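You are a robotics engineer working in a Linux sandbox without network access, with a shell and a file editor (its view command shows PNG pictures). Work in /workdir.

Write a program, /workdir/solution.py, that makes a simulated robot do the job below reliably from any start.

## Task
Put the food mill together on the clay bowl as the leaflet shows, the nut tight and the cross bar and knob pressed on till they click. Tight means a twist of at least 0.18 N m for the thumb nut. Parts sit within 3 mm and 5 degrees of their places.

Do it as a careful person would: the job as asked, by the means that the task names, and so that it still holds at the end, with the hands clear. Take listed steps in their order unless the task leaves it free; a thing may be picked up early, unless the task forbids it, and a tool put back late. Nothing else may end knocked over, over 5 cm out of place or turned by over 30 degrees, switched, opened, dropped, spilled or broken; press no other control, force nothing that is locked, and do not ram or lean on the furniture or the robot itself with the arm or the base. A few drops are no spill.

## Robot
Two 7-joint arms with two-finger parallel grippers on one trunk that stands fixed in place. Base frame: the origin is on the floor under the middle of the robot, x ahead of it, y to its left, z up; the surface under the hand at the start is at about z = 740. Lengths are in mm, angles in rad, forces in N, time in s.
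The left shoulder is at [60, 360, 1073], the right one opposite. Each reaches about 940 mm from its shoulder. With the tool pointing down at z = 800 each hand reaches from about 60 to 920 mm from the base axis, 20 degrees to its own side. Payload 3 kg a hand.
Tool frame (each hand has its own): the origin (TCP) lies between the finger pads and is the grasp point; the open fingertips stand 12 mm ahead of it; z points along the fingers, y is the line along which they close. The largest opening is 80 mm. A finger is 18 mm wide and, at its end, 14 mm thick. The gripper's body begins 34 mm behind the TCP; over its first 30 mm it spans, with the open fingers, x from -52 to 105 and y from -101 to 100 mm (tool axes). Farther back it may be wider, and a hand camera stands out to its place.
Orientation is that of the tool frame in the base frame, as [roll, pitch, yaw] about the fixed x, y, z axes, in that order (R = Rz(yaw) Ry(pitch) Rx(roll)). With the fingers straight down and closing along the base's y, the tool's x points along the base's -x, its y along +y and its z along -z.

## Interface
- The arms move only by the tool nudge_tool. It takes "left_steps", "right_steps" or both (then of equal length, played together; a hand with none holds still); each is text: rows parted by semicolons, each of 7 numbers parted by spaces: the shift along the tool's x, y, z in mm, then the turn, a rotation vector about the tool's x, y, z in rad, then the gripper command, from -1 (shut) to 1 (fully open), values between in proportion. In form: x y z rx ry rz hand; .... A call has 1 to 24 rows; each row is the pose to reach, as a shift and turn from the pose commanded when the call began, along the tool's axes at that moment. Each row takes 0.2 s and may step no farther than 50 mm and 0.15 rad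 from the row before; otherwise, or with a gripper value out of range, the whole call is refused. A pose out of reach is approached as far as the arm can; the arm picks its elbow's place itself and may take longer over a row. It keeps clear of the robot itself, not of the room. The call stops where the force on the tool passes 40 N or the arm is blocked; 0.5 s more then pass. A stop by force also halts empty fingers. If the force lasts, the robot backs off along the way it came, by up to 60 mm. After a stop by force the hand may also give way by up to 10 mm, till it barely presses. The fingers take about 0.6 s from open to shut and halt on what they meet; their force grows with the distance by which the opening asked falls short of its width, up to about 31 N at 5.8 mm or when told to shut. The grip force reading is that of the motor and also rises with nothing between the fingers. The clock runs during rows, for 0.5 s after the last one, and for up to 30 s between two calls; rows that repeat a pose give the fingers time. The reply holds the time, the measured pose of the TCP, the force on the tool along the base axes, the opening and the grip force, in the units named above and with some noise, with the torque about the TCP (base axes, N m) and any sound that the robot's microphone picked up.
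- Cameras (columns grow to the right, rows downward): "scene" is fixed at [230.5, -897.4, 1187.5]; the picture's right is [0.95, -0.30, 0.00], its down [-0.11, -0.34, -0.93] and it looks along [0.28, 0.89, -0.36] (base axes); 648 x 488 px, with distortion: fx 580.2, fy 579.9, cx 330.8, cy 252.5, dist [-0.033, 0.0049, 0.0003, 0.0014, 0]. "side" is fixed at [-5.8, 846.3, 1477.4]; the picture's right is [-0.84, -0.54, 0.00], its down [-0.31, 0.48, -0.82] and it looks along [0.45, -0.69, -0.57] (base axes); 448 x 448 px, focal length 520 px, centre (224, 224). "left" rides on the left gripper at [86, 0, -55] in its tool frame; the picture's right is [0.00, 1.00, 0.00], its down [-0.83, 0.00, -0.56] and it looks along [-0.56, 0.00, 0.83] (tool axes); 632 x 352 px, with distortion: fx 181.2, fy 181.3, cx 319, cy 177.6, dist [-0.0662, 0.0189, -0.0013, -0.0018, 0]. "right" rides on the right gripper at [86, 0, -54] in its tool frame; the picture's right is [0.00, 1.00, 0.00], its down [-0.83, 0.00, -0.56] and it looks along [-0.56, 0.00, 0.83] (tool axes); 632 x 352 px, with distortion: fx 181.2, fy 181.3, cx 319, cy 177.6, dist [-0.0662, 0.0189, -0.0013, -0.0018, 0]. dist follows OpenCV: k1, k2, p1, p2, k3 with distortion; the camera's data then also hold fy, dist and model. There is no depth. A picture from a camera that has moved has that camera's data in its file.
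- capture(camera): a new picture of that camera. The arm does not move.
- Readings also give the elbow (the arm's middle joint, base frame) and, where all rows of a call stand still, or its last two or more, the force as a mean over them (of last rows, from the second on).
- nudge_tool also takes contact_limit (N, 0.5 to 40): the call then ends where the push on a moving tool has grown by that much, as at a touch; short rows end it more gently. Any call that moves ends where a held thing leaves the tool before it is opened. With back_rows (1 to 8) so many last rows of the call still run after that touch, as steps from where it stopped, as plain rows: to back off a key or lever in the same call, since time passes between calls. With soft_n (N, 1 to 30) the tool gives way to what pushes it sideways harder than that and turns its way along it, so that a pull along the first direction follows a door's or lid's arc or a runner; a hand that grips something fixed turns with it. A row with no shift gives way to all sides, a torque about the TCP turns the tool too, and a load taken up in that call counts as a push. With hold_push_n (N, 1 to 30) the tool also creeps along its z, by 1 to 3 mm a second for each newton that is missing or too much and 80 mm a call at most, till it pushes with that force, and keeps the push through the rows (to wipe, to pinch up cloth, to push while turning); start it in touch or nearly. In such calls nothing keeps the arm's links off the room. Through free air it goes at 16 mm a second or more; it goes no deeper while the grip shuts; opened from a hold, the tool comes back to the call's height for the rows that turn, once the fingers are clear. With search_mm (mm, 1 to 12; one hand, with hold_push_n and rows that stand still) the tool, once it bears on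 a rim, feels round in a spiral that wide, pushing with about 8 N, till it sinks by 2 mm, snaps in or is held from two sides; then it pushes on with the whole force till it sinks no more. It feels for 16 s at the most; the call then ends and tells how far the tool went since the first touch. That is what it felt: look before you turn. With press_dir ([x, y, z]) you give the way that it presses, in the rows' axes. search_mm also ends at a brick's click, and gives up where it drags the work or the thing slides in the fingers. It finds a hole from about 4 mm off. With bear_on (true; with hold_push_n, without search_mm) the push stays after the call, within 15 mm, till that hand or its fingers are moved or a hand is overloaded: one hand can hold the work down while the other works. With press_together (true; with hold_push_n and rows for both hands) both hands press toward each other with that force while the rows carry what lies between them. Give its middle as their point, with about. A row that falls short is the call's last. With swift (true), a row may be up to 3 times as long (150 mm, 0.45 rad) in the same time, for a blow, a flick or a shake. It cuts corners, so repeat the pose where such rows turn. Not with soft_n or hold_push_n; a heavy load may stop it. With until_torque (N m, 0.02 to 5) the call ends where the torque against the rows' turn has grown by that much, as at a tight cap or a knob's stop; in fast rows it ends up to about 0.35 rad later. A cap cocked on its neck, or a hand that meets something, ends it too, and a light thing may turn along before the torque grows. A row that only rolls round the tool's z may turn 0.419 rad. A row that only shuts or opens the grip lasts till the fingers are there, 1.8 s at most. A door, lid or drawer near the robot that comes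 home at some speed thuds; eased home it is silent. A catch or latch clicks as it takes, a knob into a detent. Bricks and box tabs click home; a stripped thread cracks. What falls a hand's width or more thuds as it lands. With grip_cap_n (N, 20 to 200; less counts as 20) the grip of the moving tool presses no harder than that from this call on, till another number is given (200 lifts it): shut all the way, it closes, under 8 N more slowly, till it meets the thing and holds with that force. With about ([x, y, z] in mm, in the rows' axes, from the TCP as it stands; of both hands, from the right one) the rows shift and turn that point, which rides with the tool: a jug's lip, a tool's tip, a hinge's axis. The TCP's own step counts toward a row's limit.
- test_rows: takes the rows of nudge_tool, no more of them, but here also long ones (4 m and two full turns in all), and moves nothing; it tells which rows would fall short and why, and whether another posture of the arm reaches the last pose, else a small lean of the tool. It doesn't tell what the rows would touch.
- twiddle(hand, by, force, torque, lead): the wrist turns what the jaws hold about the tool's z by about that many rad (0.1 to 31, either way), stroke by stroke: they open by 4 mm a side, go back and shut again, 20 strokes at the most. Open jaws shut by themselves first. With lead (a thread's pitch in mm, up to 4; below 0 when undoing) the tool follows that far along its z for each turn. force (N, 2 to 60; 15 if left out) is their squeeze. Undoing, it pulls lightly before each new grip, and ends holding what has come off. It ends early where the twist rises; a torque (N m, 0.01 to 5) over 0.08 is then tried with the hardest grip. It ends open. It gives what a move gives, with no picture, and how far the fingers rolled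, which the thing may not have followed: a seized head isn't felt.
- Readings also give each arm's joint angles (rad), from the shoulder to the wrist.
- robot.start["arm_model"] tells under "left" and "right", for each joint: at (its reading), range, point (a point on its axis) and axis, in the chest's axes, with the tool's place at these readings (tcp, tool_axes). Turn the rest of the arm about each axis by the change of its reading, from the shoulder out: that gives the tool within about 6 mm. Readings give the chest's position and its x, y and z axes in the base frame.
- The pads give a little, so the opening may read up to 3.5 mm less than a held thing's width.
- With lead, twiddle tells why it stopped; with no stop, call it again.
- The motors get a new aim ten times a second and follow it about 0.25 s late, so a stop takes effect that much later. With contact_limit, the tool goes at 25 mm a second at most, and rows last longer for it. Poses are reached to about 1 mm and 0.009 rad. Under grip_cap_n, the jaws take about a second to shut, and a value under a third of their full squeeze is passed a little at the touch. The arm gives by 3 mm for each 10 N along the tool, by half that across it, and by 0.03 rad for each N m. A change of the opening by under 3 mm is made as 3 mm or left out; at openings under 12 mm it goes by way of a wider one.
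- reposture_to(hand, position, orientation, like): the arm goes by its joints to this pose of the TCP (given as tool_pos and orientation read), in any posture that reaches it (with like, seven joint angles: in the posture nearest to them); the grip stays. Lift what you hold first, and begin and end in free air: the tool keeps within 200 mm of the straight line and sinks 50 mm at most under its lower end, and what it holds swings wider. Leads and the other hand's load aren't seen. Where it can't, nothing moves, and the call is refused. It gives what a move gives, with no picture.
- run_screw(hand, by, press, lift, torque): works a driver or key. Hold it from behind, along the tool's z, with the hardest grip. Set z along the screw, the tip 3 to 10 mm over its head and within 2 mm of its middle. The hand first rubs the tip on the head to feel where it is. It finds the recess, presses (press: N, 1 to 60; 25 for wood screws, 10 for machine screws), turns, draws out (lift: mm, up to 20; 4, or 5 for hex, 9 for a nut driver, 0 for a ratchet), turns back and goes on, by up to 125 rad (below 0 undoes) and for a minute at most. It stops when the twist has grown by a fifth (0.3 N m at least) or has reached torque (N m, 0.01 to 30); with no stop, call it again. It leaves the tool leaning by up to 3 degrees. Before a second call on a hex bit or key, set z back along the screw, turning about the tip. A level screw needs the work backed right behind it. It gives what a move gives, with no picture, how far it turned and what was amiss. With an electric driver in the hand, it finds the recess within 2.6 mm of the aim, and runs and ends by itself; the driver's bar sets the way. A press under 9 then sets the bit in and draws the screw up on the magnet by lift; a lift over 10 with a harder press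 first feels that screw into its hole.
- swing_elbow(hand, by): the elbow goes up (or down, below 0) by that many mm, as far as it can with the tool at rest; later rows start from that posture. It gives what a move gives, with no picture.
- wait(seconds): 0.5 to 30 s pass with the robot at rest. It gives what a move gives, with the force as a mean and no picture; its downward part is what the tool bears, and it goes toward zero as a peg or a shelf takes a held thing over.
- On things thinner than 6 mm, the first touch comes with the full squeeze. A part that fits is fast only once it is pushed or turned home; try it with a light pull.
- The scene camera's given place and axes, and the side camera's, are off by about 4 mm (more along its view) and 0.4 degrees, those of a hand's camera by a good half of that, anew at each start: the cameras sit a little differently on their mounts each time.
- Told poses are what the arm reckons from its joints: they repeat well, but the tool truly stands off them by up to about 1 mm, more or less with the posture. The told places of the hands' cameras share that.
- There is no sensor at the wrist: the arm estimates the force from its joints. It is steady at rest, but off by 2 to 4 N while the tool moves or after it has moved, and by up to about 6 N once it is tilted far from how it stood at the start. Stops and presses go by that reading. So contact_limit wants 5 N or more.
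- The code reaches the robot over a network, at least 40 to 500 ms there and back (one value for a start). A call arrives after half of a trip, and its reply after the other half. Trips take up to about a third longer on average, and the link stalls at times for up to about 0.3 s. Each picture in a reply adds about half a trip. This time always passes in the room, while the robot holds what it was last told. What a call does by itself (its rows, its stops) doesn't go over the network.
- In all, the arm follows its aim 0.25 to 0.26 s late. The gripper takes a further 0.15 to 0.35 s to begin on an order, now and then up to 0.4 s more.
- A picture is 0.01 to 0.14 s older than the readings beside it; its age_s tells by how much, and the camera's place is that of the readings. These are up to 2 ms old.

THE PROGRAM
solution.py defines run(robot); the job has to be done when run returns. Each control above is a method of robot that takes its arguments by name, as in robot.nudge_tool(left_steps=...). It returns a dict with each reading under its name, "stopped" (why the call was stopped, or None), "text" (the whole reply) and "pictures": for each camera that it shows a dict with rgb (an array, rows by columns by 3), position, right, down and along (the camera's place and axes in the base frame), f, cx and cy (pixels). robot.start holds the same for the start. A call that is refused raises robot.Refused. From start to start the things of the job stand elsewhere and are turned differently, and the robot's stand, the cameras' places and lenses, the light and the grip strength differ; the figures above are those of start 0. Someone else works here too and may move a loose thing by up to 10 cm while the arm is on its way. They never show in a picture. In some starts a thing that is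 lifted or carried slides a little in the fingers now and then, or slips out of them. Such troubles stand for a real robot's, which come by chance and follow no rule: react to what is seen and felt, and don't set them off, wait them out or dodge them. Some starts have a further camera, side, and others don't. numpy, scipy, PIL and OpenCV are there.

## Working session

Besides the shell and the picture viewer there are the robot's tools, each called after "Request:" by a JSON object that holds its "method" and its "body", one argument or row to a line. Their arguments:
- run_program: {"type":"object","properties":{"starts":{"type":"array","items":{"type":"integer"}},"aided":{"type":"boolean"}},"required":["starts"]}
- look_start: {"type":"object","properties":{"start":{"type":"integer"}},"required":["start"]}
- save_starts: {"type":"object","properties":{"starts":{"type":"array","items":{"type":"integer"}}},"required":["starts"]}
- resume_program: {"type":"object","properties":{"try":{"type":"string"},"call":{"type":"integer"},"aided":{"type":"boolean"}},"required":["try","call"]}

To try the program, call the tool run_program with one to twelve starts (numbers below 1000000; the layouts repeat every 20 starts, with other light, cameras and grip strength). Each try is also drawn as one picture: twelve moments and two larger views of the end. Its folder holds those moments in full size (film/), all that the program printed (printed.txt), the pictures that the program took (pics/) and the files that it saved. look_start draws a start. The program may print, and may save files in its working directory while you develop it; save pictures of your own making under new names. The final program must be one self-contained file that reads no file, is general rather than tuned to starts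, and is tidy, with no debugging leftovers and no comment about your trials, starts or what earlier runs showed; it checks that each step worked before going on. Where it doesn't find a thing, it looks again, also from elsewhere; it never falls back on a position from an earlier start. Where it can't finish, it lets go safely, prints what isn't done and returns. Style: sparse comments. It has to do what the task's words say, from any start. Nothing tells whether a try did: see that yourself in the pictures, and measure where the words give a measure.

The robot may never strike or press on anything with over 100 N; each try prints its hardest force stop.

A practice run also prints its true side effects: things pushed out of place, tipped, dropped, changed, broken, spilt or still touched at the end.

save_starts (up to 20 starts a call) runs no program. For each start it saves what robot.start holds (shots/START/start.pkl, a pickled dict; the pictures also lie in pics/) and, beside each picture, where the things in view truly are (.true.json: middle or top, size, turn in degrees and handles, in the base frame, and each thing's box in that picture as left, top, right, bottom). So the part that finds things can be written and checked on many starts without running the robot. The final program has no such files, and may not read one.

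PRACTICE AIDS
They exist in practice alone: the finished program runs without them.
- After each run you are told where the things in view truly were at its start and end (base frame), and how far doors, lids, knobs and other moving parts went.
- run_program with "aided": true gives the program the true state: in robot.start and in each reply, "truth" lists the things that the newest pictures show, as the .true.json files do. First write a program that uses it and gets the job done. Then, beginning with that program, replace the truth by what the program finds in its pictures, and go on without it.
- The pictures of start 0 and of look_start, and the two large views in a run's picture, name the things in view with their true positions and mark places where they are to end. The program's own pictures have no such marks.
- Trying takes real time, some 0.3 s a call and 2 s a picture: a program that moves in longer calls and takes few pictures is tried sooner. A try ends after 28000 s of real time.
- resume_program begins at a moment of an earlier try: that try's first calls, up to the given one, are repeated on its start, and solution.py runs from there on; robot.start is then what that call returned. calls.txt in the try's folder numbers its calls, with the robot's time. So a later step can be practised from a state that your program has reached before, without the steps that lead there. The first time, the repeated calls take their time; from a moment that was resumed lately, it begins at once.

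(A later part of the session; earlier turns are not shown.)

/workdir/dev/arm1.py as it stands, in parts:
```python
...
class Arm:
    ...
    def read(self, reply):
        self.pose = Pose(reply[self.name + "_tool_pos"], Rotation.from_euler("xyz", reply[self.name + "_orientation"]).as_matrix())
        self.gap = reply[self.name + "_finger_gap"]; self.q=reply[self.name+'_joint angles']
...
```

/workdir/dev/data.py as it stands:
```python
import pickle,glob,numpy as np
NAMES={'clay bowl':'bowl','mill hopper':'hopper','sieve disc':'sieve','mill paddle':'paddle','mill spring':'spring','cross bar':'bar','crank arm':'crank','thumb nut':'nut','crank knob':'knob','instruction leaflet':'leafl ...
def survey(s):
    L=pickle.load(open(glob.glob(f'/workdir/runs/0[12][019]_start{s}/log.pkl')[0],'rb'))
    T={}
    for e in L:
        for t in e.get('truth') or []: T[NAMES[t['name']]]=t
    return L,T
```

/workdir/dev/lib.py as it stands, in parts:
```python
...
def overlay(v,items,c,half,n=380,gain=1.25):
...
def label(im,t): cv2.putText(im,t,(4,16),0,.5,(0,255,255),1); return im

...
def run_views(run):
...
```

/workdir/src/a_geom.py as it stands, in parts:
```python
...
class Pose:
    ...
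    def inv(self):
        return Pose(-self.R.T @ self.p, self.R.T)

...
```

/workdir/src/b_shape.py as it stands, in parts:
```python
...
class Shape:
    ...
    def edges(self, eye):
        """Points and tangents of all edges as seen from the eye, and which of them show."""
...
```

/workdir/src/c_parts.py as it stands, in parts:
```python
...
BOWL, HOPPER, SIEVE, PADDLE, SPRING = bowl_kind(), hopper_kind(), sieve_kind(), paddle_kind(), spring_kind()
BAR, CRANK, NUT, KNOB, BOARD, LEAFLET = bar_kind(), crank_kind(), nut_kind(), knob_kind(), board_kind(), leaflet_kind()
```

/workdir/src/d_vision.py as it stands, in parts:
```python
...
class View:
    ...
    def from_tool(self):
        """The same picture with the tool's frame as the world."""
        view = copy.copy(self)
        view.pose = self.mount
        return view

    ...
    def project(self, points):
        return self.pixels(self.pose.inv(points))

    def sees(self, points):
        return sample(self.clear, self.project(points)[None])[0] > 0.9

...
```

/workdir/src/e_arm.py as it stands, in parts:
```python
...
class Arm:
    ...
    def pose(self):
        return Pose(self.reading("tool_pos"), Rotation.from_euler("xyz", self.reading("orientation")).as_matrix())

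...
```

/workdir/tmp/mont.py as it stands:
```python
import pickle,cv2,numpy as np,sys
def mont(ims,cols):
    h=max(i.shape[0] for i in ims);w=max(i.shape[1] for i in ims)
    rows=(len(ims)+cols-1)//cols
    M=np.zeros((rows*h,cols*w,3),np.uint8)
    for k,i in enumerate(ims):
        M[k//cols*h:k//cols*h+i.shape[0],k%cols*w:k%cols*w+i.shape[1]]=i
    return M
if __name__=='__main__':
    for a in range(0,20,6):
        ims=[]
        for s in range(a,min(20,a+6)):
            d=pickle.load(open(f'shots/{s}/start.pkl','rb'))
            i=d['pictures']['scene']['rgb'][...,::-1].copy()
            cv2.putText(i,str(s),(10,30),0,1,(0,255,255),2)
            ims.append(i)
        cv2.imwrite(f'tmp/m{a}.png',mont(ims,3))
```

```bash
cd /workdir; for s in 16 1; do echo "== $s"; grep -v '^      \.' runs/026_start$s/log.txt | grep -v 'stroke [0-9] \|stroke 1[0-9] ' | cut -c1-200 | awk '/confirm nut/{c++} c>=1' | head -42; done
```

```text
== 16
 457.6 #266 confirm nut 0.66 (552.6 21.7 885.4 y89.2 t0.0,0.0) (553.1 22.0 885.7 y89.2 t-0.8,-0.1)  TRUE(553.0 23.0 885 y-50 t0)
 640.2 #368 stroke 20 [0.00 -0.01 -0.01] nut  TRUE(553.0 23.0 885 y-50 t0)
 647.9 #373 stroke 21 [0.00 0.01 0.02] nut  TRUE(553.0 23.0 885 y-50 t0)
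 656.0 #378 stroke 22 [0.00 -0.01 0.02] nut  TRUE(553.0 23.0 885 y-50 t0)
 663.6 #383 stroke 23 [0.00 0.02 0.02] nut  TRUE(553.0 23.0 885 y-50 t0)
 671.8 #388 stroke 24 [0.00 -0.00 -0.01] nut  TRUE(553.0 23.0 885 y-50 t0)
 679.6 #393 stroke 25 [0.00 0.02 0.07] nut  TRUE(553.0 23.0 885 y-50 t0)
 690.5 #400 stroke 26 [0.00 0.23 0.14 0.04 0.08] nut  TRUE(553.0 23.0 885 y-50 t0)
 700.2 #407 stroke 27 [0.00 0.19 0.22 0.24 0.27] nut  TRUE(553.0 23.0 885 y-50 t0)
 729.1 #418 mill hopper 0.58 (552.2 21.3 791.7 y89.1 t-0.1,-0.1)  TRUE(551.5 22.0 791 y90 t0)
 729.1 #418 confirm nut 0.66 (552.5 21.7 879.5 y88.9 t0.0,0.0) (551.4 21.3 879.7 y88.9 t-0.2,-0.4)  TRUE(551.0 22.0 879 y-145 t0)
 729.1 #418 options knob [[2.10 right] [2.10 right]] 
 739.9 #425 search knob 1.00 (579.7 -378.5 739.3 y0.0 t-0.4,-0.2)  TRUE(580.0 -378.0 740 y-38 t0)
 745.2 #428 grasp knob (579.5 -378.6 767.3 y75.0 t-0.4,-0.2)  TRUE(580.0 -378.0 740 y-38 t0)
 764.0 #438 snug knob 0.41 (0.5 0.0 28.0 y75.0 t-0.0,-0.0) (0.2 -0.0 27.2 y75.0 t0.0,0.3) 
 764.0 #438 slid knob 0.52 (0.5 0.0 28.0 y75.0 t-0.0,-0.0) (-0.4 -0.0 25.6 y75.2 t-14.9,-0.3) 
 764.0 #438 mill hopper 0.56 (551.9 21.6 791.7 y88.7 t-0.0,0.2)  TRUE(551.5 22.0 791 y90 t0)
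 764.0 #438 refine crank 0.76 (551.8 22.0 871.8 y88.1 t0.0,-0.0)  TRUE(550.8 22.3 871 y88 t0)
 764.0 #438 seat knob (554.0 89.9 879.9 y88.7 t0.0,0.0) (548.0 91.8 904.7 y163.9 t-14.2,4.4)  TRUE(553.0 90.0 915 y51 t0)
 773.5 #443 down knob [0.00 0.00 0.00] 10.80  TRUE(553.0 90.0 915 y51 t0)
 776.8 #445 down knob [1.20 0.00 0.00] 10.30  TRUE(553.0 90.0 915 y51 t0)
 779.9 #447 down knob [0.60 1.04 0.00] 11.10  TRUE(553.0 90.0 915 y51 t0)
 783.2 #449 down knob [-0.60 1.04 0.00] 11.20  TRUE(553.0 90.0 915 y51 t0)
 786.5 #451 down knob [-1.20 0.00 0.00] 9.50  TRUE(553.0 90.0 915 y51 t0)
 789.8 #453 down knob [-0.60 -1.04 0.00] 8.50  TRUE(553.0 90.0 915 y51 t0)
 792.6 #454 press 14  (546.9 91.5 912.3 y164.1 t-14.5,3.8) 
 795.6 #455 press 18  (547.1 92.6 911.2 y164.1 t-14.4,3.8) 
 798.8 #456 press 22  (547.5 92.9 905.4 y164.1 t-14.7,3.7) 
 802.3 #457 TROUBLE the right arm fell short: out of reach 
 804.1 #458 options knob [[2.10 right] [2.10 right]] 
 816.4 #461 TROUBLE the right arm fell short: out of reach 
 827.0 #465 snug knob 0.04 (-0.4 -0.0 25.6 y75.2 t-14.9,-0.3) (-0.4 -0.1 25.5 y75.2 t-14.8,-0.2) 
 827.0 #465 slid knob 0.04 (-0.4 -0.0 25.6 y75.2 t-14.9,-0.3) (-0.3 -0.0 24.8 y75.2 t-16.3,-0.2) 
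 837.0 #471 options knob [[2.20 left] [2.20 left]] 
 854.8 #480 search knob 0.21 (411.5 -116.5 747.1 y-0.0 t-0.1,0.1)  TRUE(547.0 91.0 879 y49 t0)
 859.6 #484 search knob 0.20 (341.4 -96.2 738.8 y-0.0 t-0.0,0.0)  TRUE(547.0 91.0 879 y49 t0)
 906.2 #505 search board 1.12 (399.3 -238.1 740.1 y-90.0 t0.1,0.4)  TRUE(400.0 -235.0 740 y-90 t0)
 906.2 #505 search leaflet 1.10 (808.7 -277.9 743.3 y-86.8 t0.4,0.4)  TRUE(810.0 -276.0 740 y-87 t0)
 906.2 #505 search knob 0.22 (929.5 -435.1 740.5 y-0.0 t-0.0,0.1)  TRUE(547.0 91.0 879 y49 t0)
 967.7 #525 search board 1.16 (399.1 -238.0 740.2 y-90.0 t-0.2,0.2)  TRUE(400.0 -235.0 740 y-90 t0)
 967.7 #525 search leaflet 1.07 (808.2 -277.4 743.2 y-86.6 t0.5,0.3)  TRUE(810.0 -276.0 740 y-87 t0)
 967.7 #525 search knob 0.18 (344.4 -161.0 749.3 y0.0 t-0.1,0.1)  TRUE(547.0 91.0 879 y49 t0)
== 1
 486.6 #267 confirm nut 0.61 (523.3 187.1 886.7 y118.8 t0.0,0.0) (522.9 186.5 887.2 y118.8 t-0.1,0.4)  TRUE(524.0 187.0 885 y-141 t0)
 693.2 #370 stroke 20 [0.00 0.01 0.01] nut  TRUE(524.0 187.0 885 y-141 t0)
 704.3 #375 stroke 21 [0.00 0.00 0.01] nut  TRUE(524.0 187.0 885 y-141 t0)
 714.8 #380 stroke 22 [0.00 0.02 0.03] nut  TRUE(524.0 187.0 885 y-141 t0)
 723.0 #385 stroke 23 [0.00 -0.00 0.00] nut  TRUE(524.0 187.0 885 y-141 t0)
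 732.0 #390 stroke 24 [0.00 0.00 -0.01] nut  TRUE(524.0 187.0 885 y-141 t0)
 740.9 #395 stroke 25 [0.00 0.10 0.28] nut  TRUE(524.0 187.0 885 y-141 t0)
 774.1 #408 mill hopper 0.45 (522.3 185.9 792.9 y103.7 t0.2,-0.1)  TRUE(523.8 185.7 791 y104 t0)
 774.1 #408 confirm nut 0.58 (522.4 186.2 880.5 y118.8 t0.0,0.0) (521.7 186.1 880.8 y118.8 t0.6,-0.7)  TRUE(523.0 186.0 879 y-153 t0)
 774.1 #408 options knob [[2.50 left] [2.50 left]] 
 800.6 #418 search knob 0.62 (549.7 -222.5 739.7 y0.0 t0.6,0.1)  TRUE(560.0 -290.0 740 y25 t0)
 806.2 #422 search knob 1.00 (559.0 -290.3 740.5 y0.0 t0.6,-0.0)  TRUE(560.0 -290.0 740 y25 t0)
 806.2 #422 options knob [[2.60 right] [2.60 right]] 
 827.2 #431 search knob 0.91 (559.8 -289.5 739.0 y-0.0 t0.5,0.0)  TRUE(560.0 -290.0 740 y25 t0)
 831.8 #434 grasp knob (560.1 -289.5 767.0 y0.0 t0.5,0.0)  TRUE(560.0 -290.0 740 y25 t0)
 852.0 #444 snug knob 0.50 (-0.1 0.0 27.5 y0.0 t-0.0,-0.0) (-0.3 0.2 26.9 y-0.0 t-0.8,0.2) 
 852.0 #444 slid knob 0.53 (-0.1 0.0 27.5 y0.0 t-0.0,-0.0) (0.1 0.2 24.4 y-0.2 t-13.1,0.3) 
 852.0 #444 mill hopper 0.53 (522.2 185.5 793.0 y104.1 t0.2,0.0)  TRUE(523.8 185.7 791 y104 t0)
 852.0 #444 refine crank 0.51 (521.9 186.2 873.0 y104.6 t0.0,-0.0)  TRUE(522.7 186.4 871 y105 t0)
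 852.0 #444 seat knob (504.7 252.0 881.0 y104.1 t0.0,0.0) (503.5 257.6 904.8 y103.8 t-3.5,12.7)  TRUE(510.0 252.0 914 y129 t1)
 861.9 #449 down knob [0.00 0.00 0.00] 10.44  TRUE(510.0 252.0 914 y129 t1)
 865.5 #451 down knob [1.20 0.00 0.00] 10.04  TRUE(510.0 252.0 914 y129 t1)
 869.0 #453 down knob [0.60 1.04 0.00] 9.24  TRUE(510.0 252.0 914 y129 t1)
 874.8 #455 down knob [-0.60 1.04 0.00] 8.24  TRUE(510.0 252.0 914 y129 t1)
 877.7 #456 press 14  (503.9 259.4 906.9 y103.7 t-3.7,12.5) 
 880.7 #457 TROUBLE the right arm fell short: out of reach 
 882.6 #458 options knob [[2.60 right] [2.60 right]] 
 897.9 #466 search knob 0.15 (712.8 -148.6 740.3 y-0.0 t0.0,-0.0)  TRUE(499.0 267.0 879 y128 t0)
 905.0 #470 search knob 0.15 (435.4 -142.6 745.6 y0.0 t0.1,-0.0)  TRUE(499.0 267.0 879 y128 t0)
 955.5 #491 search board 0.95 (370.7 -96.8 741.7 y-96.9 t0.2,-0.6)  TRUE(373.0 -100.0 740 y-97 t0)
 955.5 #491 search leaflet 0.83 (817.9 -141.4 745.7 y-89.3 t0.1,-0.2)  TRUE(820.0 -144.0 740 y-89 t0)
 955.5 #491 search knob 0.18 (268.1 769.1 739.9 y-0.0 t0.0,-0.0)  TRUE(499.0 267.0 879 y128 t0)
1019.9 #512 search board 0.87 (372.3 -98.9 742.3 y-97.4 t-0.3,-0.6)  TRUE(373.0 -100.0 740 y-97 t0)
1019.9 #512 search leaflet 0.77 (817.9 -143.7 741.1 y-89.1 t0.2,-0.1)  TRUE(820.0 -144.0 740 y-89 t0)
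1019.9 #512 search knob 0.18 (433.4 -41.9 749.0 y0.0 t0.1,0.0)  TRUE(499.0 267.0 879 y128 t0)
1019.9 #512 TROUBLE the knob was not found 
1077.6 #532 search board 0.97 (371.8 -96.2 738.8 y-96.9 t0.1,-0.7)  TRUE(373.0 -100.0 740 y-97 t0)
1077.6 #532 search leaflet 0.79 (818.8 -142.6 740.3 y-89.2 t0.0,-0.4)  TRUE(820.0 -144.0 740 y-89 t0)
1077.6 #532 search knob 0.18 (719.1 261.5 741.3 y-0.0 t0.0,-0.0)  TRUE(499.0 267.0 879 y128 t0)
1145.2 #553 search board 0.94 (372.8 -99.5 741.2 y-97.1 t0.1,-0.3)  TRUE(373.0 -100.0 740 y-97 t0)
1145.2 #553 search leaflet 0.88 (819.0 -143.3 740.2 y-89.2 t0.1,-0.4)  TRUE(820.0 -144.0 740 y-89 t0)
1145.2 #553 search knob 0.15 (327.4 -28.9 746.6 y-0.0 t-0.0,-0.0)  TRUE(499.0 267.0 879 y128 t0)
```

```bash
cd /workdir; cat > tmp/v1.py <<'EOF'
exec(open('dev/lib.py').read())
ims=[]
for run in ('026_start8','026_start12','026_start16','026_start1'):
    V=[d for d in run_views(run) if d['load']=='knob'][:3]
    d=V[-1]; v=d['v'].from_tool(); held=Pose(*d['held'])
    print(run,held.p,d['gap'],d['T'].get('knob'))
    ims.append(label(overlay(v,[],held((0,0,20)),45,n=400),run))
    ims.append(overlay(v,[(KNOB.shape,held)],held((0,0,20)),45,n=400))
cv2.imwrite('tmp/a.png',np.vstack([np.hstack(ims[:4]),np.hstack(ims[4:])]))
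EOF
python3 tmp/v1.py
```

```text
026_start8 [ 0.44  0.   27.57] 30.2 {'name': 'crank knob', 'centre': [603.0, -26.0, 935.0], 'size': [32.0, 32.0, 38.0], 'yaw': -147.0, 'tilt': 0, 'foot_top_z': [916.0, 954.0]}
026_start12 [ 0.24  0.   28.18] 30.0 {'name': 'crank knob', 'centre': [551.0, 62.0, 933.0], 'size': [32.0, 32.0, 38.0], 'yaw': 45.0, 'tilt': 6, 'foot_top_z': [911.0, 954.0]}
026_start16 [ 0.48  0.   27.97] 30.0 {'name': 'crank knob', 'centre': [553.0, 90.0, 934.0], 'size': [32.0, 32.0, 38.0], 'yaw': 51.0, 'tilt': 0, 'foot_top_z': [915.0, 953.0]}
026_start1 [-0.09  0.   27.51] 30.2 {'name': 'crank knob', 'centre': [510.0, 252.0, 934.0], 'size': [32.0, 32.0, 38.0], 'yaw': 129.0, 'tilt': 1, 'foot_top_z': [914.0, 953.0]}
```

View /workdir/tmp/a.png

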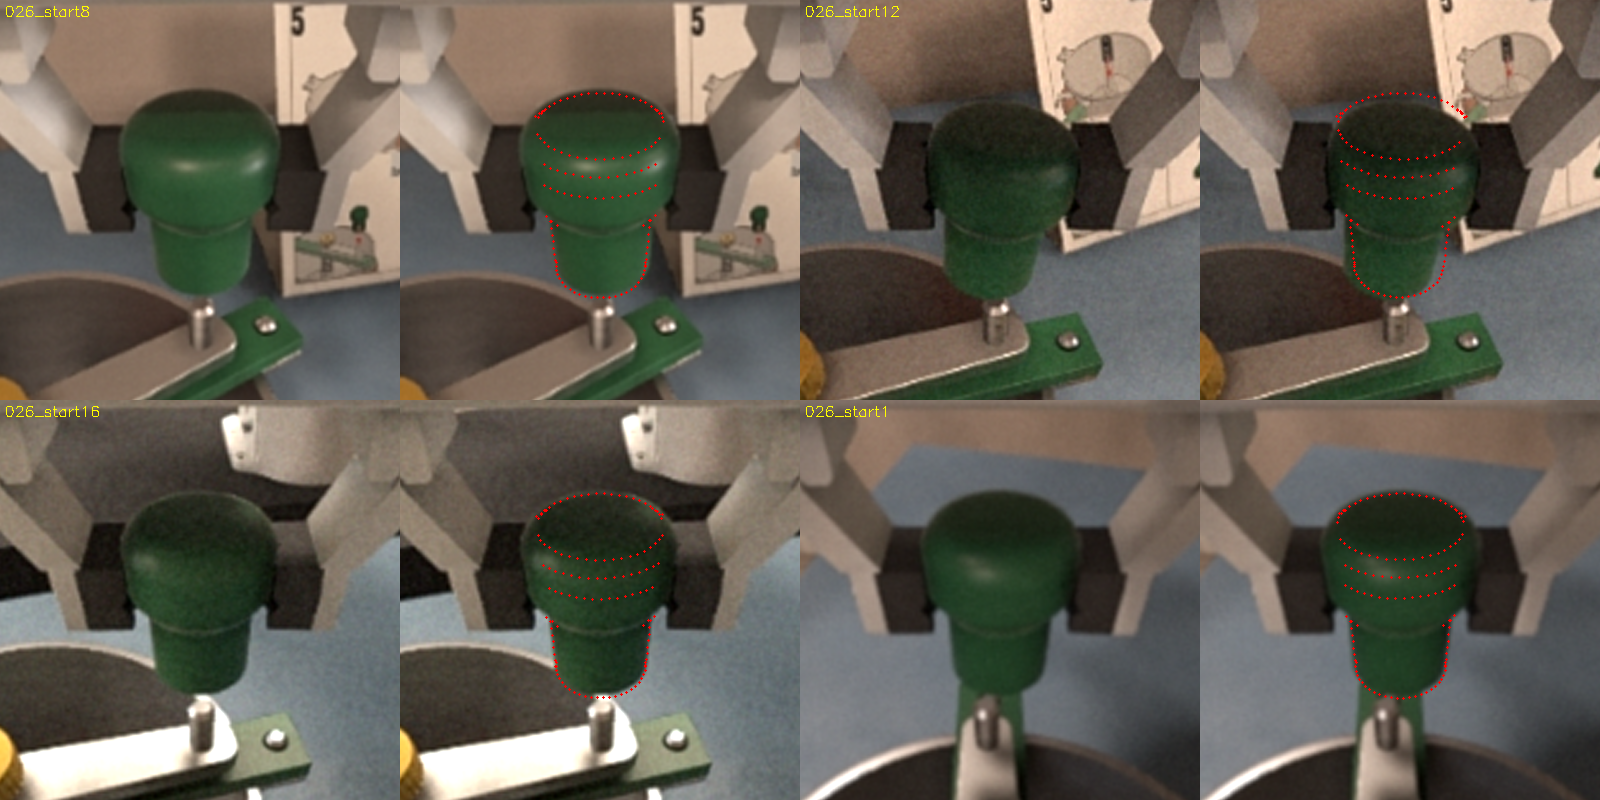

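```bash
cd /workdir; cat > tmp/v1.py <<'EOF'
exec(open('dev/lib.py').read())
ims=[]
V=[d for d in run_views('026_start11') if d['load']=='hopper']
print(len(V))
for d in [V[0],V[2],V[5],V[-1]]:
    v=d['v'].from_tool(); held=Pose(*d['held'])
    print(d['n'],held.p,d['gap'],d['p'],d['T'].get('hopper'))
    im=np.clip(v.rgb[...,::-1]*1.2,0,255).astype(np.uint8); im=cv2.resize(im,None,fx=1.3,fy=1.3)
    P,T,ok=HOPPER.shape.edges(held.inv(v.pose.p)); P=held(P[ok]); P=P[v.sees(P)]
    for a,b in v.project(P)*1.3: cv2.circle(im,(int(a),int(b)),1,(0,0,255),-1)
    ims.append(im[::-1,::-1])
cv2.imwrite('tmp/a.png',np.vstack([np.hstack(ims[:2]),np.hstack(ims[2:])]))
EOF
python3 tmp/v1.py; sed -n '/grasp hopper/,/snug hopper/p' runs/026_start11/log.txt | cut -c1-220 | head -30; grep -v '^      \.' runs/026_start11/log.txt | cut -c1-200 | sed -n '54,75p'
```

```text
13
35 [ 0.07 49.41 82.88] 2.8 [398.2  84.6 902.1] {'name': 'mill hopper', 'centre': [522.0, 81.0, 870.0], 'size': [208.0, 295.0, 81.0], 'yaw': 84.0, 'tilt': 5, 'foot_top_z': [816.0, 924.0]}
39 [ 0.07 49.41 82.88] 2.8 [430.5  85.1 891.4] {'name': 'mill hopper', 'centre': [555.0, 82.0, 860.0], 'size': [208.0, 295.0, 81.0], 'yaw': 84.0, 'tilt': 5, 'foot_top_z': [806.0, 914.0]}
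81 [18.62 49.19 85.09] 2.8 [428.8  87.8 894.5] {'name': 'mill hopper', 'centre': [553.0, 75.0, 862.0], 'size': [208.0, 295.0, 81.0], 'yaw': 80.0, 'tilt': 2, 'foot_top_z': [817.0, 907.0]}
189 [ 0.19 47.71 83.94] 3.6 [431.9  83.9 892.6] {'name': 'mill hopper', 'centre': [555.0, 83.0, 870.0], 'size': [208.0, 295.0, 81.0], 'yaw': 88.0, 'tilt': 1, 'foot_top_z': [828.0, 912.0]}
  62.0 #30 grasp hopper (602.5 313.2 797.7 y-34.8 t-12.7,-18.5)  TRUE(647.0 377.6 740 y144 t0)
      .   65.0 #31 l n9 (602.6 313.3 797.4 y-34.9 t-12.6,-18.6) err 0.3 0.003 gap 24.4 F[-1.1, 1.0, 2.5] {'contact_limit': 7} 
      .   66.9 #32 l n2 (602.6 313.4 797.8 y-34.8 t-13.2,-18.7) err 0.2 0.010 gap 4.0 F[-0.8, 1.8, 2.5] {'grip_cap_n': 200} 
      .   69.1 #33 l n5 (602.7 313.4 821.8 y-34.8 t-12.7,-18.1) err 0.9 0.007 gap 4.0 F[-0.3, 1.5, -3.9]  
      .   75.5 #34 l n21 (398.2 84.6 902.1 y-89.7 t-22.8,-0.1) err 0.7 0.006 gap 2.8 F[2.1, 1.9, -2.6]  
      .   78.4 #36 l n3 (462.4 84.8 901.9 y-89.7 t-22.8,-0.1) err 0.7 0.007 gap 2.8 F[-1.2, 1.2, -1.9]  
      .   81.0 #38 l n2 (430.5 85.1 891.4 y-89.7 t-22.8,-0.1) err 0.9 0.006 gap 2.8 F[0.5, 0.6, -1.3]  
  81.0 #39 snug hopper 0.09 (0.1 49.4 82.9 y180.0 t-0.0,-22.6) (-0.3 49.2 83.3 y-179.5 t0.0,-22.6) 
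 269.8 #137 grasp hopper (678.3 347.9 797.5 y17.7 t6.9,-21.4)  TRUE(654.4 423.4 740 y-163 t0)
      .  272.8 #138 l n9 (678.3 347.6 797.2 y17.8 t6.9,-21.7) err 0.4 0.006 gap 23.6 F[-0.3, 0.7, 1.7] {'contact_limit': 7} 
      .  274.7 #139 l n2 (678.4 347.8 797.5 y17.8 t6.9,-21.9) err 0.2 0.009 gap 4.0 F[-0.1, 1.4, 1.9] {'grip_cap_n': 200} 
      .  276.8 #140 l n5 (678.2 348.3 821.7 y17.7 t6.8,-21.6) err 0.8 0.004 gap 3.8 F[-1.0, 0.6, -4.1]  
      .  281.6 #141 l n15 (577.2 200.1 897.8 y-27.7 t-10.2,-20.2) err 1.1 0.008 gap 3.8 F[-0.1, 2.5, -3.3]  
      .  285.9 #142 l n15 (398.5 85.6 901.2 y-90.0 t-22.5,-0.3) err 1.9 0.005 gap 3.8 F[1.3, 0.5, -3.6]  
      .  288.7 #144 l n3 (462.2 85.2 911.5 y-89.9 t-22.7,-0.2) err 1.8 0.003 gap 3.8 F[-1.5, 1.5, -3.1]  
      .  292.3 #146 l n3 (430.9 86.1 891.7 y-90.0 t-22.7,-0.1) err 1.6 0.003 gap 3.8 F[0.4, 0.9, -1.4]  
 292.3 #147 snug hopper 0.32 (-0.1 49.4 83.1 y180.0 t-0.0,-22.6) (0.6 48.7 83.6 y-178.5 t0.1,-23.0) 
 221.7 #114 down hopper [-0.00 -2.30 0.00] 12.98  TRUE(511.1 82.4 817 y80 t2)
 225.2 #116 down hopper [1.63 -1.63 0.00] 12.78  TRUE(511.1 82.4 817 y80 t2)
 227.2 #117 TROUBLE the hopper does not go on 
 240.6 #121 snug hopper 0.00 (34.1 49.2 79.2 y172.1 t19.4,-24.3) (34.1 49.2 79.2 y172.1 t19.4,-24.3) 
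 240.6 #121 slid hopper 0.11 (34.1 49.2 79.2 y172.1 t19.4,-24.3) (50.5 49.2 75.5 y168.5 t30.5,-24.4) 
 253.0 #127 options hopper [[2.60 left] [2.90 left]] 
 261.8 #134 search hopper 1.08 (654.4 422.3 740.3 y-162.3 t0.0,0.1)  TRUE(654.4 423.4 740 y-163 t0)
 269.8 #137 grasp hopper (678.3 347.9 797.5 y17.7 t6.9,-21.4)  TRUE(654.4 423.4 740 y-163 t0)
 292.3 #147 snug hopper 0.32 (-0.1 49.4 83.1 y180.0 t-0.0,-22.6) (0.6 48.7 83.6 y-178.5 t0.1,-23.0) 
 292.3 #147 slid hopper 0.62 (-0.1 49.4 83.1 y180.0 t-0.0,-22.6) (0.2 47.7 83.9 y-179.5 t0.0,-23.6) 
 292.3 #147 search bowl 1.22 (508.7 82.9 740.3 y0.0 t0.3,0.1)  TRUE(509.0 83.0 740 y-93 t0)
 292.3 #147 seat hopper (508.9 83.0 791.3 y90.0 t0.0,0.0) (430.9 82.2 848.1 y-89.5 t-23.6,-0.2)  TRUE(508.5 85.0 830 y90 t1)
 303.6 #152 down hopper [0.00 0.00 0.00] 7.07  TRUE(508.5 85.0 830 y90 t1)
 307.2 #154 down hopper [1.20 0.00 0.00] 6.97  TRUE(508.5 85.0 830 y90 t1)
 310.8 #156 down hopper [0.60 1.04 0.00] 6.67  TRUE(508.5 85.0 830 y90 t1)
 314.4 #158 down hopper [-0.60 1.04 0.00] 6.87  TRUE(508.5 85.0 830 y90 t1)
 318.1 #160 down hopper [-1.20 0.00 0.00] 6.77  TRUE(508.5 85.0 830 y90 t1)
 321.6 #162 down hopper [-0.60 -1.04 0.00] 6.77  TRUE(508.5 85.0 830 y90 t1)
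 325.3 #164 down hopper [0.60 -1.04 0.00] 6.77  TRUE(508.5 85.0 830 y90 t1)
 328.9 #166 down hopper [0.00 0.00 0.00] 6.67  TRUE(508.5 85.0 830 y90 t1)
 332.3 #168 down hopper [2.30 0.00 0.00] 7.37  TRUE(508.5 85.0 830 y90 t1)
 335.8 #170 down hopper [1.63 1.63 0.00] 6.67  TRUE(508.5 85.0 830 y90 t1)
```

View /workdir/tmp/a.png

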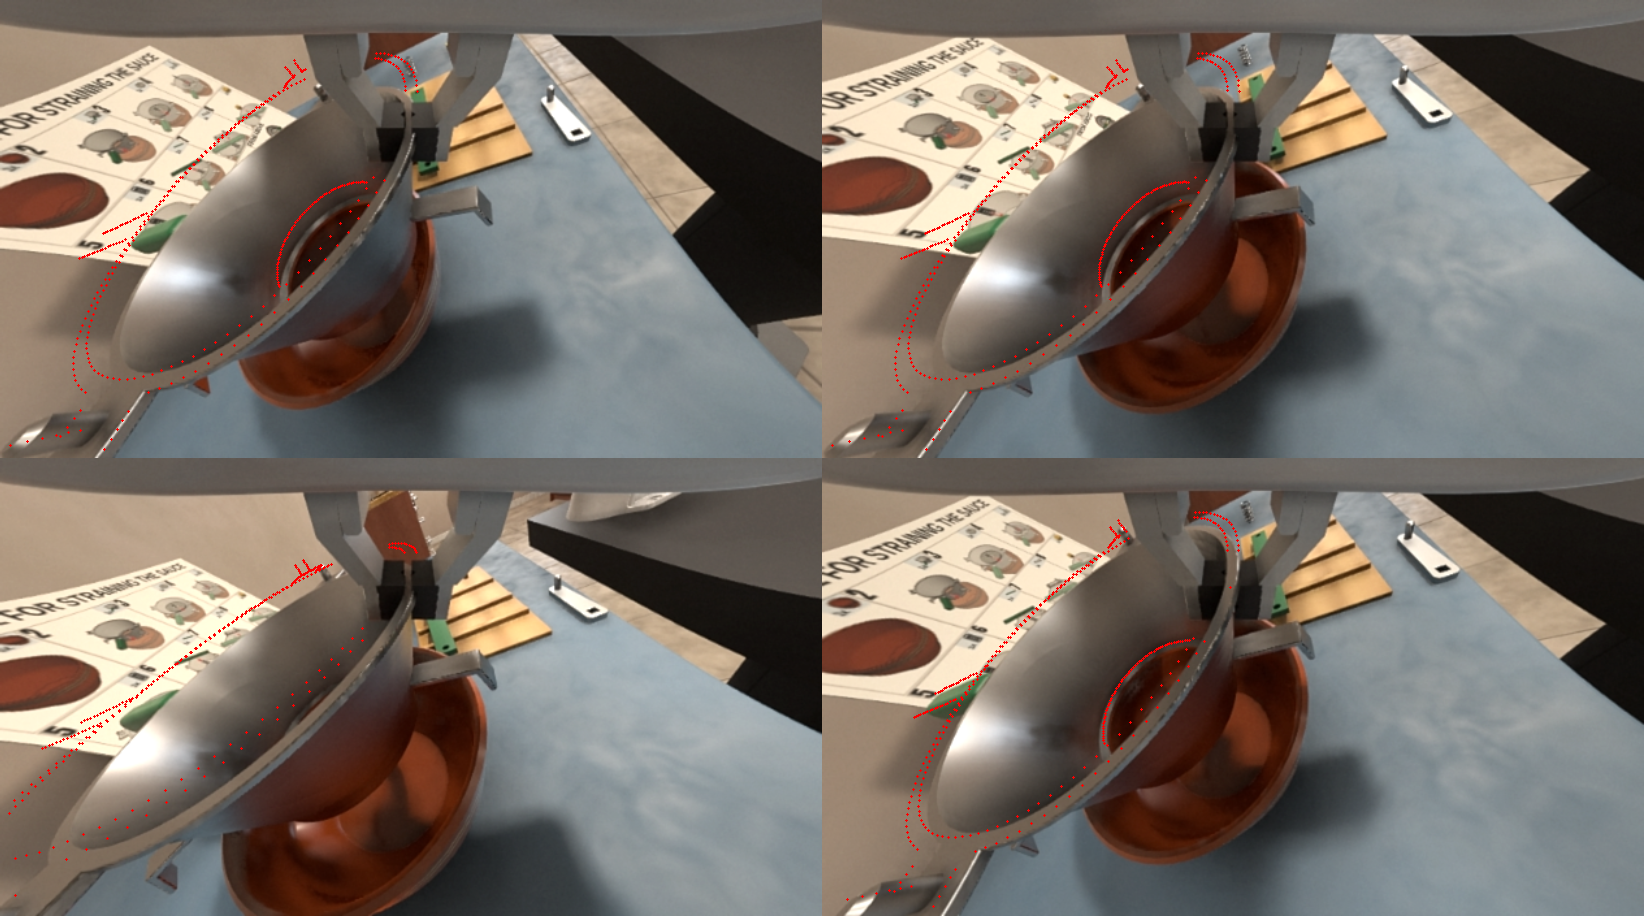

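```bash
cd /workdir; sed -n '/292.3 #147 seat/,/confirm hopper/p' runs/026_start11/log.txt | cut -c1-250 | (head -14; echo ...; tail -22)
```

```text
 292.3 #147 seat hopper (508.9 83.0 791.3 y90.0 t0.0,0.0) (430.9 82.2 848.1 y-89.5 t-23.6,-0.2)  TRUE(508.5 85.0 830 y90 t1)
      .  295.4 #148 l n2 (430.7 82.8 891.5 y-89.5 t-23.6,-0.4) err 1.1 0.005 gap 3.8 F[0.6, 1.9, -2.2]  
      .  297.2 #149 l n3 (430.7 82.9 866.6 y-89.6 t-23.9,-0.4) err 1.7 0.007 gap 3.8 F[0.7, 1.3, -1.8]  
      .  298.7 #150 l n2 (430.7 82.7 868.3 y-89.6 t-23.6,-0.2) err 0.6 0.002 gap 3.6 F[0.1, 0.7, -3.2]  
      .  300.4 #151 l n2 (430.8 82.2 868.0 y-89.5 t-23.4,0.1) err 0.2 0.006 gap 3.6 F[-0.2, 1.7, -2.4]  
      .  303.6 #152 l n12 (430.9 81.5 855.2 y-89.4 t-24.0,-0.1) err 8.6 0.009 gap 3.6 F[-0.6, 1.5, -1.8] {'contact_limit': 6} ["stopped in row 10 (left hand): the force on the tool changed by as much as was asked; the commanded pose now lies on the r
 303.6 #152 down hopper [0.00 0.00 0.00] 7.07  TRUE(508.5 85.0 830 y90 t1)
      .  305.2 #153 l n2 (432.8 82.2 857.6 y-89.4 t-23.5,-0.1) err 0.9 0.003 gap 3.6 F[-1.0, 1.1, -3.7]  
      .  307.2 #154 l n7 (431.8 81.6 855.1 y-89.4 t-23.9,-0.1) err 8.5 0.006 gap 3.6 F[1.0, 1.3, -3.0] {'contact_limit': 6} ["stopped in row 5 (left hand): the force on the tool changed by as much as was asked; the commanded pose now lies on the row'
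 307.2 #154 down hopper [1.20 0.00 0.00] 6.97  TRUE(508.5 85.0 830 y90 t1)
      .  308.8 #155 l n2 (431.3 83.2 858.0 y-89.5 t-23.5,-0.4) err 0.2 0.004 gap 3.6 F[0.5, -0.2, -3.8]  
      .  310.8 #156 l n7 (431.5 83.4 854.8 y-89.5 t-23.8,0.1) err 8.2 0.005 gap 3.6 F[-0.4, 1.5, -2.8] {'contact_limit': 6} ["stopped in row 4 (left hand): the force on the tool changed by as much as was asked; the commanded pose now lies on the row'
 310.8 #156 down hopper [0.60 1.04 0.00] 6.67  TRUE(508.5 85.0 830 y90 t1)
      .  312.3 #157 l n2 (430.7 82.9 857.9 y-89.5 t-23.8,-0.3) err 0.5 0.004 gap 3.6 F[0.2, 1.2, -3.4]  
...
     .  372.5 #190 l n2 (429.9 79.6 898.3 y-87.4 t-23.8,-0.4) err 0.6 0.003 gap 3.6 F[0.3, 2.3, -4.2]  
      .  374.2 #191 l n3 (429.8 80.1 873.7 y-87.1 t-23.4,-0.6) err 0.2 0.007 gap 3.6 F[-0.5, 1.3, -3.0]  
      .  375.8 #192 l n2 (429.5 79.2 873.5 y-87.6 t-23.9,-0.5) err 1.0 0.007 gap 3.6 F[-0.5, 1.0, -2.5]  
      .  377.4 #193 l n2 (429.5 80.5 874.1 y-87.1 t-23.7,-0.4) err 0.5 0.004 gap 3.6 F[-0.6, -0.3, -3.2]  
      .  381.4 #194 l n13 (428.8 80.8 854.5 y-87.7 t-23.8,-0.4) err 2.4 0.007 gap 3.8 F[1.4, -0.6, -3.2] {'contact_limit': 6} ["stopped in row 13 (left hand): the force on the tool changed by as much as was asked; the commanded pose now lies on the r
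 381.4 #194 down hopper [0.00 0.00 0.00] 0.62  TRUE(512.5 84.5 828 y88 t1)
      .  384.1 #195 l n2 (429.2 80.0 855.0 y-87.6 t-23.6,-0.5) err 0.7 0.005 gap 23.8 F[0.5, 0.8, 0.5]  
      .  386.0 #196 l n4 (411.4 79.2 895.4 y-87.7 t-23.7,-0.5) err 0.6 0.007 gap 23.8 F[0.1, 0.6, -0.9]  
      .  387.9 #197 l n2 (466.6 84.8 918.3 y-89.9 t-22.5,-0.3) err 0.2 0.006 gap 23.8 F[0.4, 2.0, 0.1]  
      .  390.4 #199 l n2 (397.1 84.9 918.9 y-90.0 t-22.8,-0.2) err 0.8 0.005 gap 23.8 F[1.8, 1.2, -0.9]  
 390.4 #200 confirm hopper 0.62 (509.9 83.0 791.4 y90.0 t0.0,0.0) (510.8 83.0 791.9 y90.1 t0.3,-0.2)  TRUE(511.5 82.0 791 y90 t0)
```

```bash
cd /workdir; for s in 0 4; do echo "== $s"; grep -v '^      \.' runs/026_start$s/log.txt | grep -v 'stroke [0-9] \|stroke 1[0-9] \|mill hopper' | cut -c1-190 | sed -n '13,200p' | grep -n 'SLIP\|TROUBLE\|slid\|confirm\|search\|down' | head -60; done
```

```text
== 0
2:  57.5 #31 search hopper 1.10 (579.4 377.9 740.3 y-176.7 t-0.0,-0.1)  TRUE(579.0 377.6 740 y-176 t0)
5:  81.2 #44 slid hopper 0.68 (-0.6 -49.4 83.2 y0.0 t-0.0,22.6) (-0.7 -47.9 84.0 y-0.4 t-0.5,23.4) 
6:  81.2 #44 search bowl 1.04 (462.3 95.4 739.8 y0.0 t0.1,-0.0)  TRUE(462.0 95.0 740 y-90 t0)
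8:  90.7 #49 down hopper [0.00 0.00 0.00] 0.99  TRUE(462.1 95.0 831 y-75 t1)
9:  96.9 #55 confirm hopper 0.74 (462.4 95.3 790.8 y-75.0 t0.0,0.0) (462.1 95.8 791.4 y-75.1 t0.0,-0.1)  TRUE(462.1 96.0 791 y-75 t0)
11: 117.8 #64 search sieve 1.12 (353.2 307.7 740.6 y-0.0 t0.1,-0.1)  TRUE(353.0 308.0 740 y-17 t0)
14: 136.6 #76 slid sieve 0.71 (0.1 0.0 24.4 y90.0 t-0.0,-0.0) (0.4 -0.1 24.7 y90.0 t0.2,-0.4) 
16: 144.8 #81 down sieve [0.00 0.00 0.00] 11.91  TRUE(463.0 96.0 885 y-63 t0)
17: 150.8 #87 confirm sieve 0.62 (461.7 95.4 794.5 y-44.9 t0.0,0.0) (461.6 96.1 795.0 y-44.9 t0.1,0.0)  TRUE(462.0 97.0 794 y-63 t0)
19: 163.4 #95 search paddle 0.88 (579.5 -110.2 739.6 y89.7 t0.0,0.1)  TRUE(580.0 -110.0 740 y-90 t0)
22: 184.6 #107 slid paddle 0.59 (0.1 0.0 63.4 y45.0 t-0.0,-0.0) (0.2 -0.1 63.1 y44.7 t-0.1,-0.0) 
24: 194.8 #112 down paddle [0.00 0.00 0.00] 0.05  TRUE(462.0 97.0 886 y-75 t0)
25: 204.1 #120 confirm paddle 0.58 (462.4 95.2 797.1 y104.7 t0.0,0.0) (461.9 95.0 797.3 y104.3 t0.1,-0.4)  TRUE(462.0 95.0 797 y-75 t0)
27: 234.3 #131 search spring 1.03 (275.0 -258.7 740.0 y-0.0 t0.0,-0.1)  TRUE(275.0 -260.0 740 y86 t0)
29: 246.5 #137 SLIP spring (390.5 -120.2 840.1 y160.9 t0.2,0.3)  TRUE(275.0 -260.0 740 y86 t0)
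30: 263.1 #145 search spring 0.71 (373.0 -146.4 756.7 y-21.7 t-21.2,-53.2)  TRUE(368.0 -164.0 743 y151 t74)
32: 273.6 #152 search spring 0.77 (370.8 -156.4 756.7 y157.8 t21.6,53.1)  TRUE(368.0 -164.0 743 y151 t74)
35: 294.9 #165 slid spring 0.70 (-25.7 0.0 16.8 y-90.0 t-53.4,-0.0) (-23.5 0.2 16.0 y-90.0 t-52.9,0.0) 
38: 301.9 #169 down spring [0.00 0.00 0.00] 56.75  TRUE(459.0 93.0 910 y168 t165)
39: 304.8 #171 down spring [1.20 0.00 0.00] 56.65  TRUE(459.0 93.0 910 y168 t165)
40: 307.6 #173 down spring [0.60 1.04 0.00] 56.65  TRUE(459.0 93.0 910 y168 t165)
41: 310.5 #175 down spring [-0.60 1.04 0.00] 56.85  TRUE(459.0 93.0 910 y168 t165)
42: 313.2 #177 down spring [-1.20 0.00 0.00] 56.75  TRUE(459.0 93.0 910 y168 t165)
43: 316.2 #179 down spring [-0.60 -1.04 0.00] 56.65  TRUE(459.0 93.0 910 y168 t165)
44: 319.0 #181 down spring [0.60 -1.04 0.00] 56.85  TRUE(459.0 93.0 910 y168 t165)
45: 321.8 #183 down spring [0.00 0.00 0.00] 56.75  TRUE(459.0 93.0 910 y168 t165)
46: 324.6 #185 down spring [2.30 0.00 0.00] 56.25  TRUE(459.0 93.0 910 y168 t165)
47: 328.7 #187 down spring [1.63 1.63 0.00] 46.15  TRUE(459.0 93.0 910 y168 t165)
48: 331.7 #189 down spring [0.00 2.30 0.00] 46.25  TRUE(459.0 93.0 910 y168 t165)
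49: 334.4 #191 down spring [-1.63 1.63 0.00] 46.45  TRUE(459.0 93.0 910 y168 t165)
50: 337.3 #193 down spring [-2.30 0.00 0.00] 46.75  TRUE(459.0 93.0 910 y168 t165)
51: 340.2 #195 down spring [-1.63 -1.63 0.00] 46.85  TRUE(459.0 93.0 910 y168 t165)
52: 343.1 #197 down spring [-0.00 -2.30 0.00] 46.85  TRUE(459.0 93.0 910 y168 t165)
53: 346.2 #199 down spring [1.63 -1.63 0.00] 46.55  TRUE(459.0 93.0 910 y168 t165)
55: 354.0 #206 slid spring 0.72 (-25.7 0.0 16.8 y-90.0 t-53.4,-0.0) (-23.2 0.2 15.9 y-90.1 t-52.9,0.1) 
58: 362.3 #211 down spring [0.00 0.00 0.00] 56.55  TRUE(459.0 92.0 911 y168 t166)
59: 365.2 #213 down spring [1.20 0.00 0.00] 56.45  TRUE(459.0 92.0 911 y168 t166)
60: 368.0 #215 down spring [0.60 1.04 0.00] 56.25  TRUE(459.0 92.0 911 y168 t166)
61: 370.9 #217 down spring [-0.60 1.04 0.00] 56.45  TRUE(459.0 92.0 911 y168 t166)
62: 373.6 #219 down spring [-1.20 0.00 0.00] 56.55  TRUE(459.0 92.0 911 y168 t166)
63: 376.3 #221 down spring [-0.60 -1.04 0.00] 56.75  TRUE(459.0 92.0 911 y168 t166)
64: 379.1 #223 down spring [0.60 -1.04 0.00] 56.55  TRUE(459.0 92.0 911 y168 t166)
65: 381.9 #225 down spring [0.00 0.00 0.00] 56.85  TRUE(459.0 92.0 911 y168 t166)
66: 385.0 #227 down spring [2.30 0.00 0.00] 56.75  TRUE(459.0 92.0 911 y168 t166)
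67: 387.9 #229 down spring [1.63 1.63 0.00] 56.95  TRUE(459.0 92.0 911 y168 t166)
68: 390.5 #231 down spring [0.00 2.30 0.00] 56.55  TRUE(459.0 92.0 911 y168 t166)
69: 393.4 #233 down spring [-1.63 1.63 0.00] 56.55  TRUE(459.0 92.0 911 y168 t166)
70: 397.4 #235 down spring [-2.30 0.00 0.00] 42.05  TRUE(459.0 92.0 911 y168 t166)
71: 403.3 #241 confirm spring 0.50 (462.2 94.8 825.7 y-44.7 t0.0,0.0) (460.7 92.0 825.1 y-44.7 t-0.1,-0.0)  TRUE(466.0 137.0 796 y83 t92)
73: 427.0 #251 search bar 1.10 (467.1 -207.8 754.7 y84.1 t-0.2,-0.2)  TRUE(468.0 -207.0 755 y-96 t0)
75: 439.4 #257 SLIP bar (490.9 -138.2 885.8 y89.1 t-0.2,-0.1)  TRUE(468.0 -207.0 755 y-96 t0)
76: 448.4 #264 search bar 1.12 (490.0 -140.9 754.0 y82.4 t-0.0,-0.2)  TRUE(490.0 -140.0 755 y-98 t0)
78: 457.1 #271 search bar 1.09 (489.8 -140.8 754.3 y82.2 t-0.2,-0.1)  TRUE(490.0 -140.0 755 y-98 t0)
81: 476.3 #283 slid bar 0.73 (-0.1 0.0 13.3 y0.0 t-0.0,-0.0) (-1.1 -0.1 13.4 y0.1 t0.7,0.1) 
83: 485.9 #288 down bar [0.00 0.00 0.00] 9.26  TRUE(463.0 96.0 906 y-75 t0)
84: 489.6 #290 down bar [1.20 0.00 0.00] 9.16  TRUE(463.0 96.0 906 y-75 t0)
85: 493.3 #292 down bar [0.60 1.04 0.00] 9.26  TRUE(463.0 96.0 906 y-75 t0)
86: 496.3 #294 down bar [-0.60 1.04 0.00] 9.16  TRUE(463.0 96.0 906 y-75 t0)
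87: 499.4 #296 down bar [-1.20 0.00 0.00] 9.26  TRUE(463.0 96.0 906 y-75 t0)
88: 503.3 #298 down bar [-0.60 -1.04 0.00] 0.46  TRUE(463.0 96.0 906 y-75 t0)
== 4
2:  53.9 #29 search hopper 1.03 (769.9 459.6 741.4 y-72.2 t0.2,-0.3)  TRUE(771.4 459.1 740 y-72 t0)
5:  79.4 #41 slid hopper 0.53 (0.0 49.4 83.0 y30.0 t-0.0,-22.6) (2.5 48.3 83.0 y28.4 t-0.8,-23.0) 
6:  79.4 #41 search bowl 0.00 (687.7 176.9 741.3 y-0.1 t-0.3,-0.8)  TRUE(690.0 176.0 740 y-177 t0)
8:  92.1 #46 down hopper [0.00 0.00 0.00] 0.44  TRUE(686.6 178.2 834 y-102 t1)
9:  98.8 #52 confirm hopper 0.54 (687.5 176.1 792.3 y-105.0 t0.0,0.0) (687.5 176.1 792.4 y-105.0 t0.3,-0.2)  TRUE(688.2 174.7 791 y-104 t0)
11: 115.7 #60 search sieve 0.77 (496.2 130.9 740.8 y0.0 t0.1,0.1)  TRUE(550.0 120.0 740 y-60 t0)
12: 120.3 #64 search sieve 1.11 (551.9 118.6 740.7 y-0.0 t0.1,0.0)  TRUE(553.0 119.0 740 y-60 t0)
15: 131.8 #71 search sieve 1.13 (552.1 119.2 740.9 y-0.0 t0.0,-0.1)  TRUE(553.0 119.0 740 y-60 t0)
17: 139.6 #75 SLIP sieve (552.0 119.0 786.7 y45.0 t-17.5,-17.5)  TRUE(553.0 119.0 740 y-60 t0)
18: 153.0 #83 search sieve 1.11 (550.4 119.2 741.7 y0.0 t0.2,0.0)  TRUE(552.0 119.0 740 y-58 t0)
21: 168.1 #90 search sieve 1.12 (551.2 118.7 741.0 y0.1 t0.2,0.1)  TRUE(552.0 119.0 740 y-58 t0)
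24: 181.1 #97 search sieve 1.10 (551.1 119.0 740.8 y0.0 t0.3,0.1)  TRUE(552.0 119.0 740 y-58 t0)
27: 204.4 #106 slid sieve 0.80 (10.7 0.0 21.3 y45.0 t24.9,-0.0) (10.8 0.1 21.6 y44.8 t24.9,-0.2) 
29: 225.5 #119 search sieve 1.03 (439.7 385.7 741.3 y0.0 t0.1,-0.3)  TRUE(440.0 385.0 740 y121 t0)
32: 248.7 #132 slid sieve 0.72 (0.2 0.0 24.5 y75.0 t-0.0,-0.0) (0.0 0.0 24.9 y75.0 t-0.7,-0.1) 
34: 257.2 #137 down sieve [0.00 0.00 0.00] 12.02  TRUE(688.0 176.0 885 y-118 t1)
35: 263.7 #143 confirm sieve 0.68 (687.3 174.8 795.4 y-58.7 t0.0,0.0) (687.3 174.7 795.1 y-58.7 t0.5,0.5)  TRUE(688.0 175.0 794 y-117 t0)
37: 277.5 #151 search paddle 0.97 (658.1 -416.3 740.0 y28.2 t-0.0,-0.3)  TRUE(659.0 -417.0 740 y-152 t0)
40: 300.7 #164 slid paddle 0.60 (12.8 0.0 62.9 y-45.0 t11.4,-0.0) (12.4 0.0 62.9 y-44.5 t11.6,-0.0) 
42: 311.4 #169 down paddle [0.00 0.00 0.00] -0.37  TRUE(689.0 175.0 886 y-104 t0)
43: 321.2 #177 confirm paddle 0.54 (687.4 175.4 797.6 y76.5 t0.0,0.0) (686.9 175.7 797.1 y77.0 t0.1,-0.2)  TRUE(688.0 175.0 797 y-103 t0)
45: 343.4 #187 search spring 0.91 (423.0 -69.7 749.7 y-76.7 t-55.8,-13.2)  TRUE(403.0 -75.0 736 y103 t90)
48: 368.3 #199 slid spring 0.86 (-25.4 0.0 15.9 y-90.0 t-53.4,-0.0) (-28.2 0.5 24.0 y-90.1 t-49.2,0.1) 
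51: 378.1 #204 down spring [0.00 0.00 0.00] 42.59  TRUE(688.0 175.0 906 y-20 t1)
52: 384.6 #210 confirm spring 0.47 (687.9 176.4 827.1 y-43.5 t0.0,0.0) (688.2 176.7 827.3 y-43.5 t0.0,0.0)  TRUE(689.0 175.0 825 y-18 t0)
54: 397.1 #218 search bar 1.08 (545.9 -106.2 755.9 y96.2 t-0.1,-0.3)  TRUE(546.0 -107.0 755 y-84 t0)
57: 416.7 #230 slid bar 0.60 (0.0 0.0 13.2 y180.0 t-0.0,-0.0) (-0.8 -0.2 12.9 y-179.9 t-0.3,-0.1) 
59: 427.2 #235 down bar [0.00 0.00 0.00] 0.88  TRUE(688.0 175.0 906 y-103 t0)
63: 442.2 #244 confirm bar 0.54 (688.0 176.0 862.4 y75.8 t0.0,0.0) (688.2 177.6 861.7 y76.0 t-1.1,0.1)  TRUE(689.0 176.0 861 y-104 t0)
65: 459.6 #253 search crank 0.98 (659.5 -315.1 740.6 y171.2 t0.7,0.1)  TRUE(661.3 -316.3 740 y171 t0)
68: 482.9 #266 slid crank 0.43 (-22.7 0.0 20.0 y180.0 t11.4,-0.0) (-23.7 -0.1 20.3 y179.6 t10.5,-0.3) 
71: 492.8 #271 down crank [0.00 0.00 0.00] 0.53  TRUE(689.2 177.7 904 y-104 t1)
72: 499.4 #277 confirm crank 0.46 (687.5 176.0 871.2 y-102.7 t0.0,0.0) (687.7 177.0 871.8 y-103.5 t0.4,-1.8)  TRUE(688.6 175.8 869 y-103 t1)
74: 522.1 #287 search nut 1.04 (726.5 -76.4 741.3 y0.0 t-0.2,-0.1)  TRUE(727.0 -76.0 740 y-8 t0)
76: 534.9 #294 SLIP nut (724.5 -50.5 866.7 y10.4 t-11.4,-2.0)  TRUE(727.0 -76.0 740 y-8 t0)
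```

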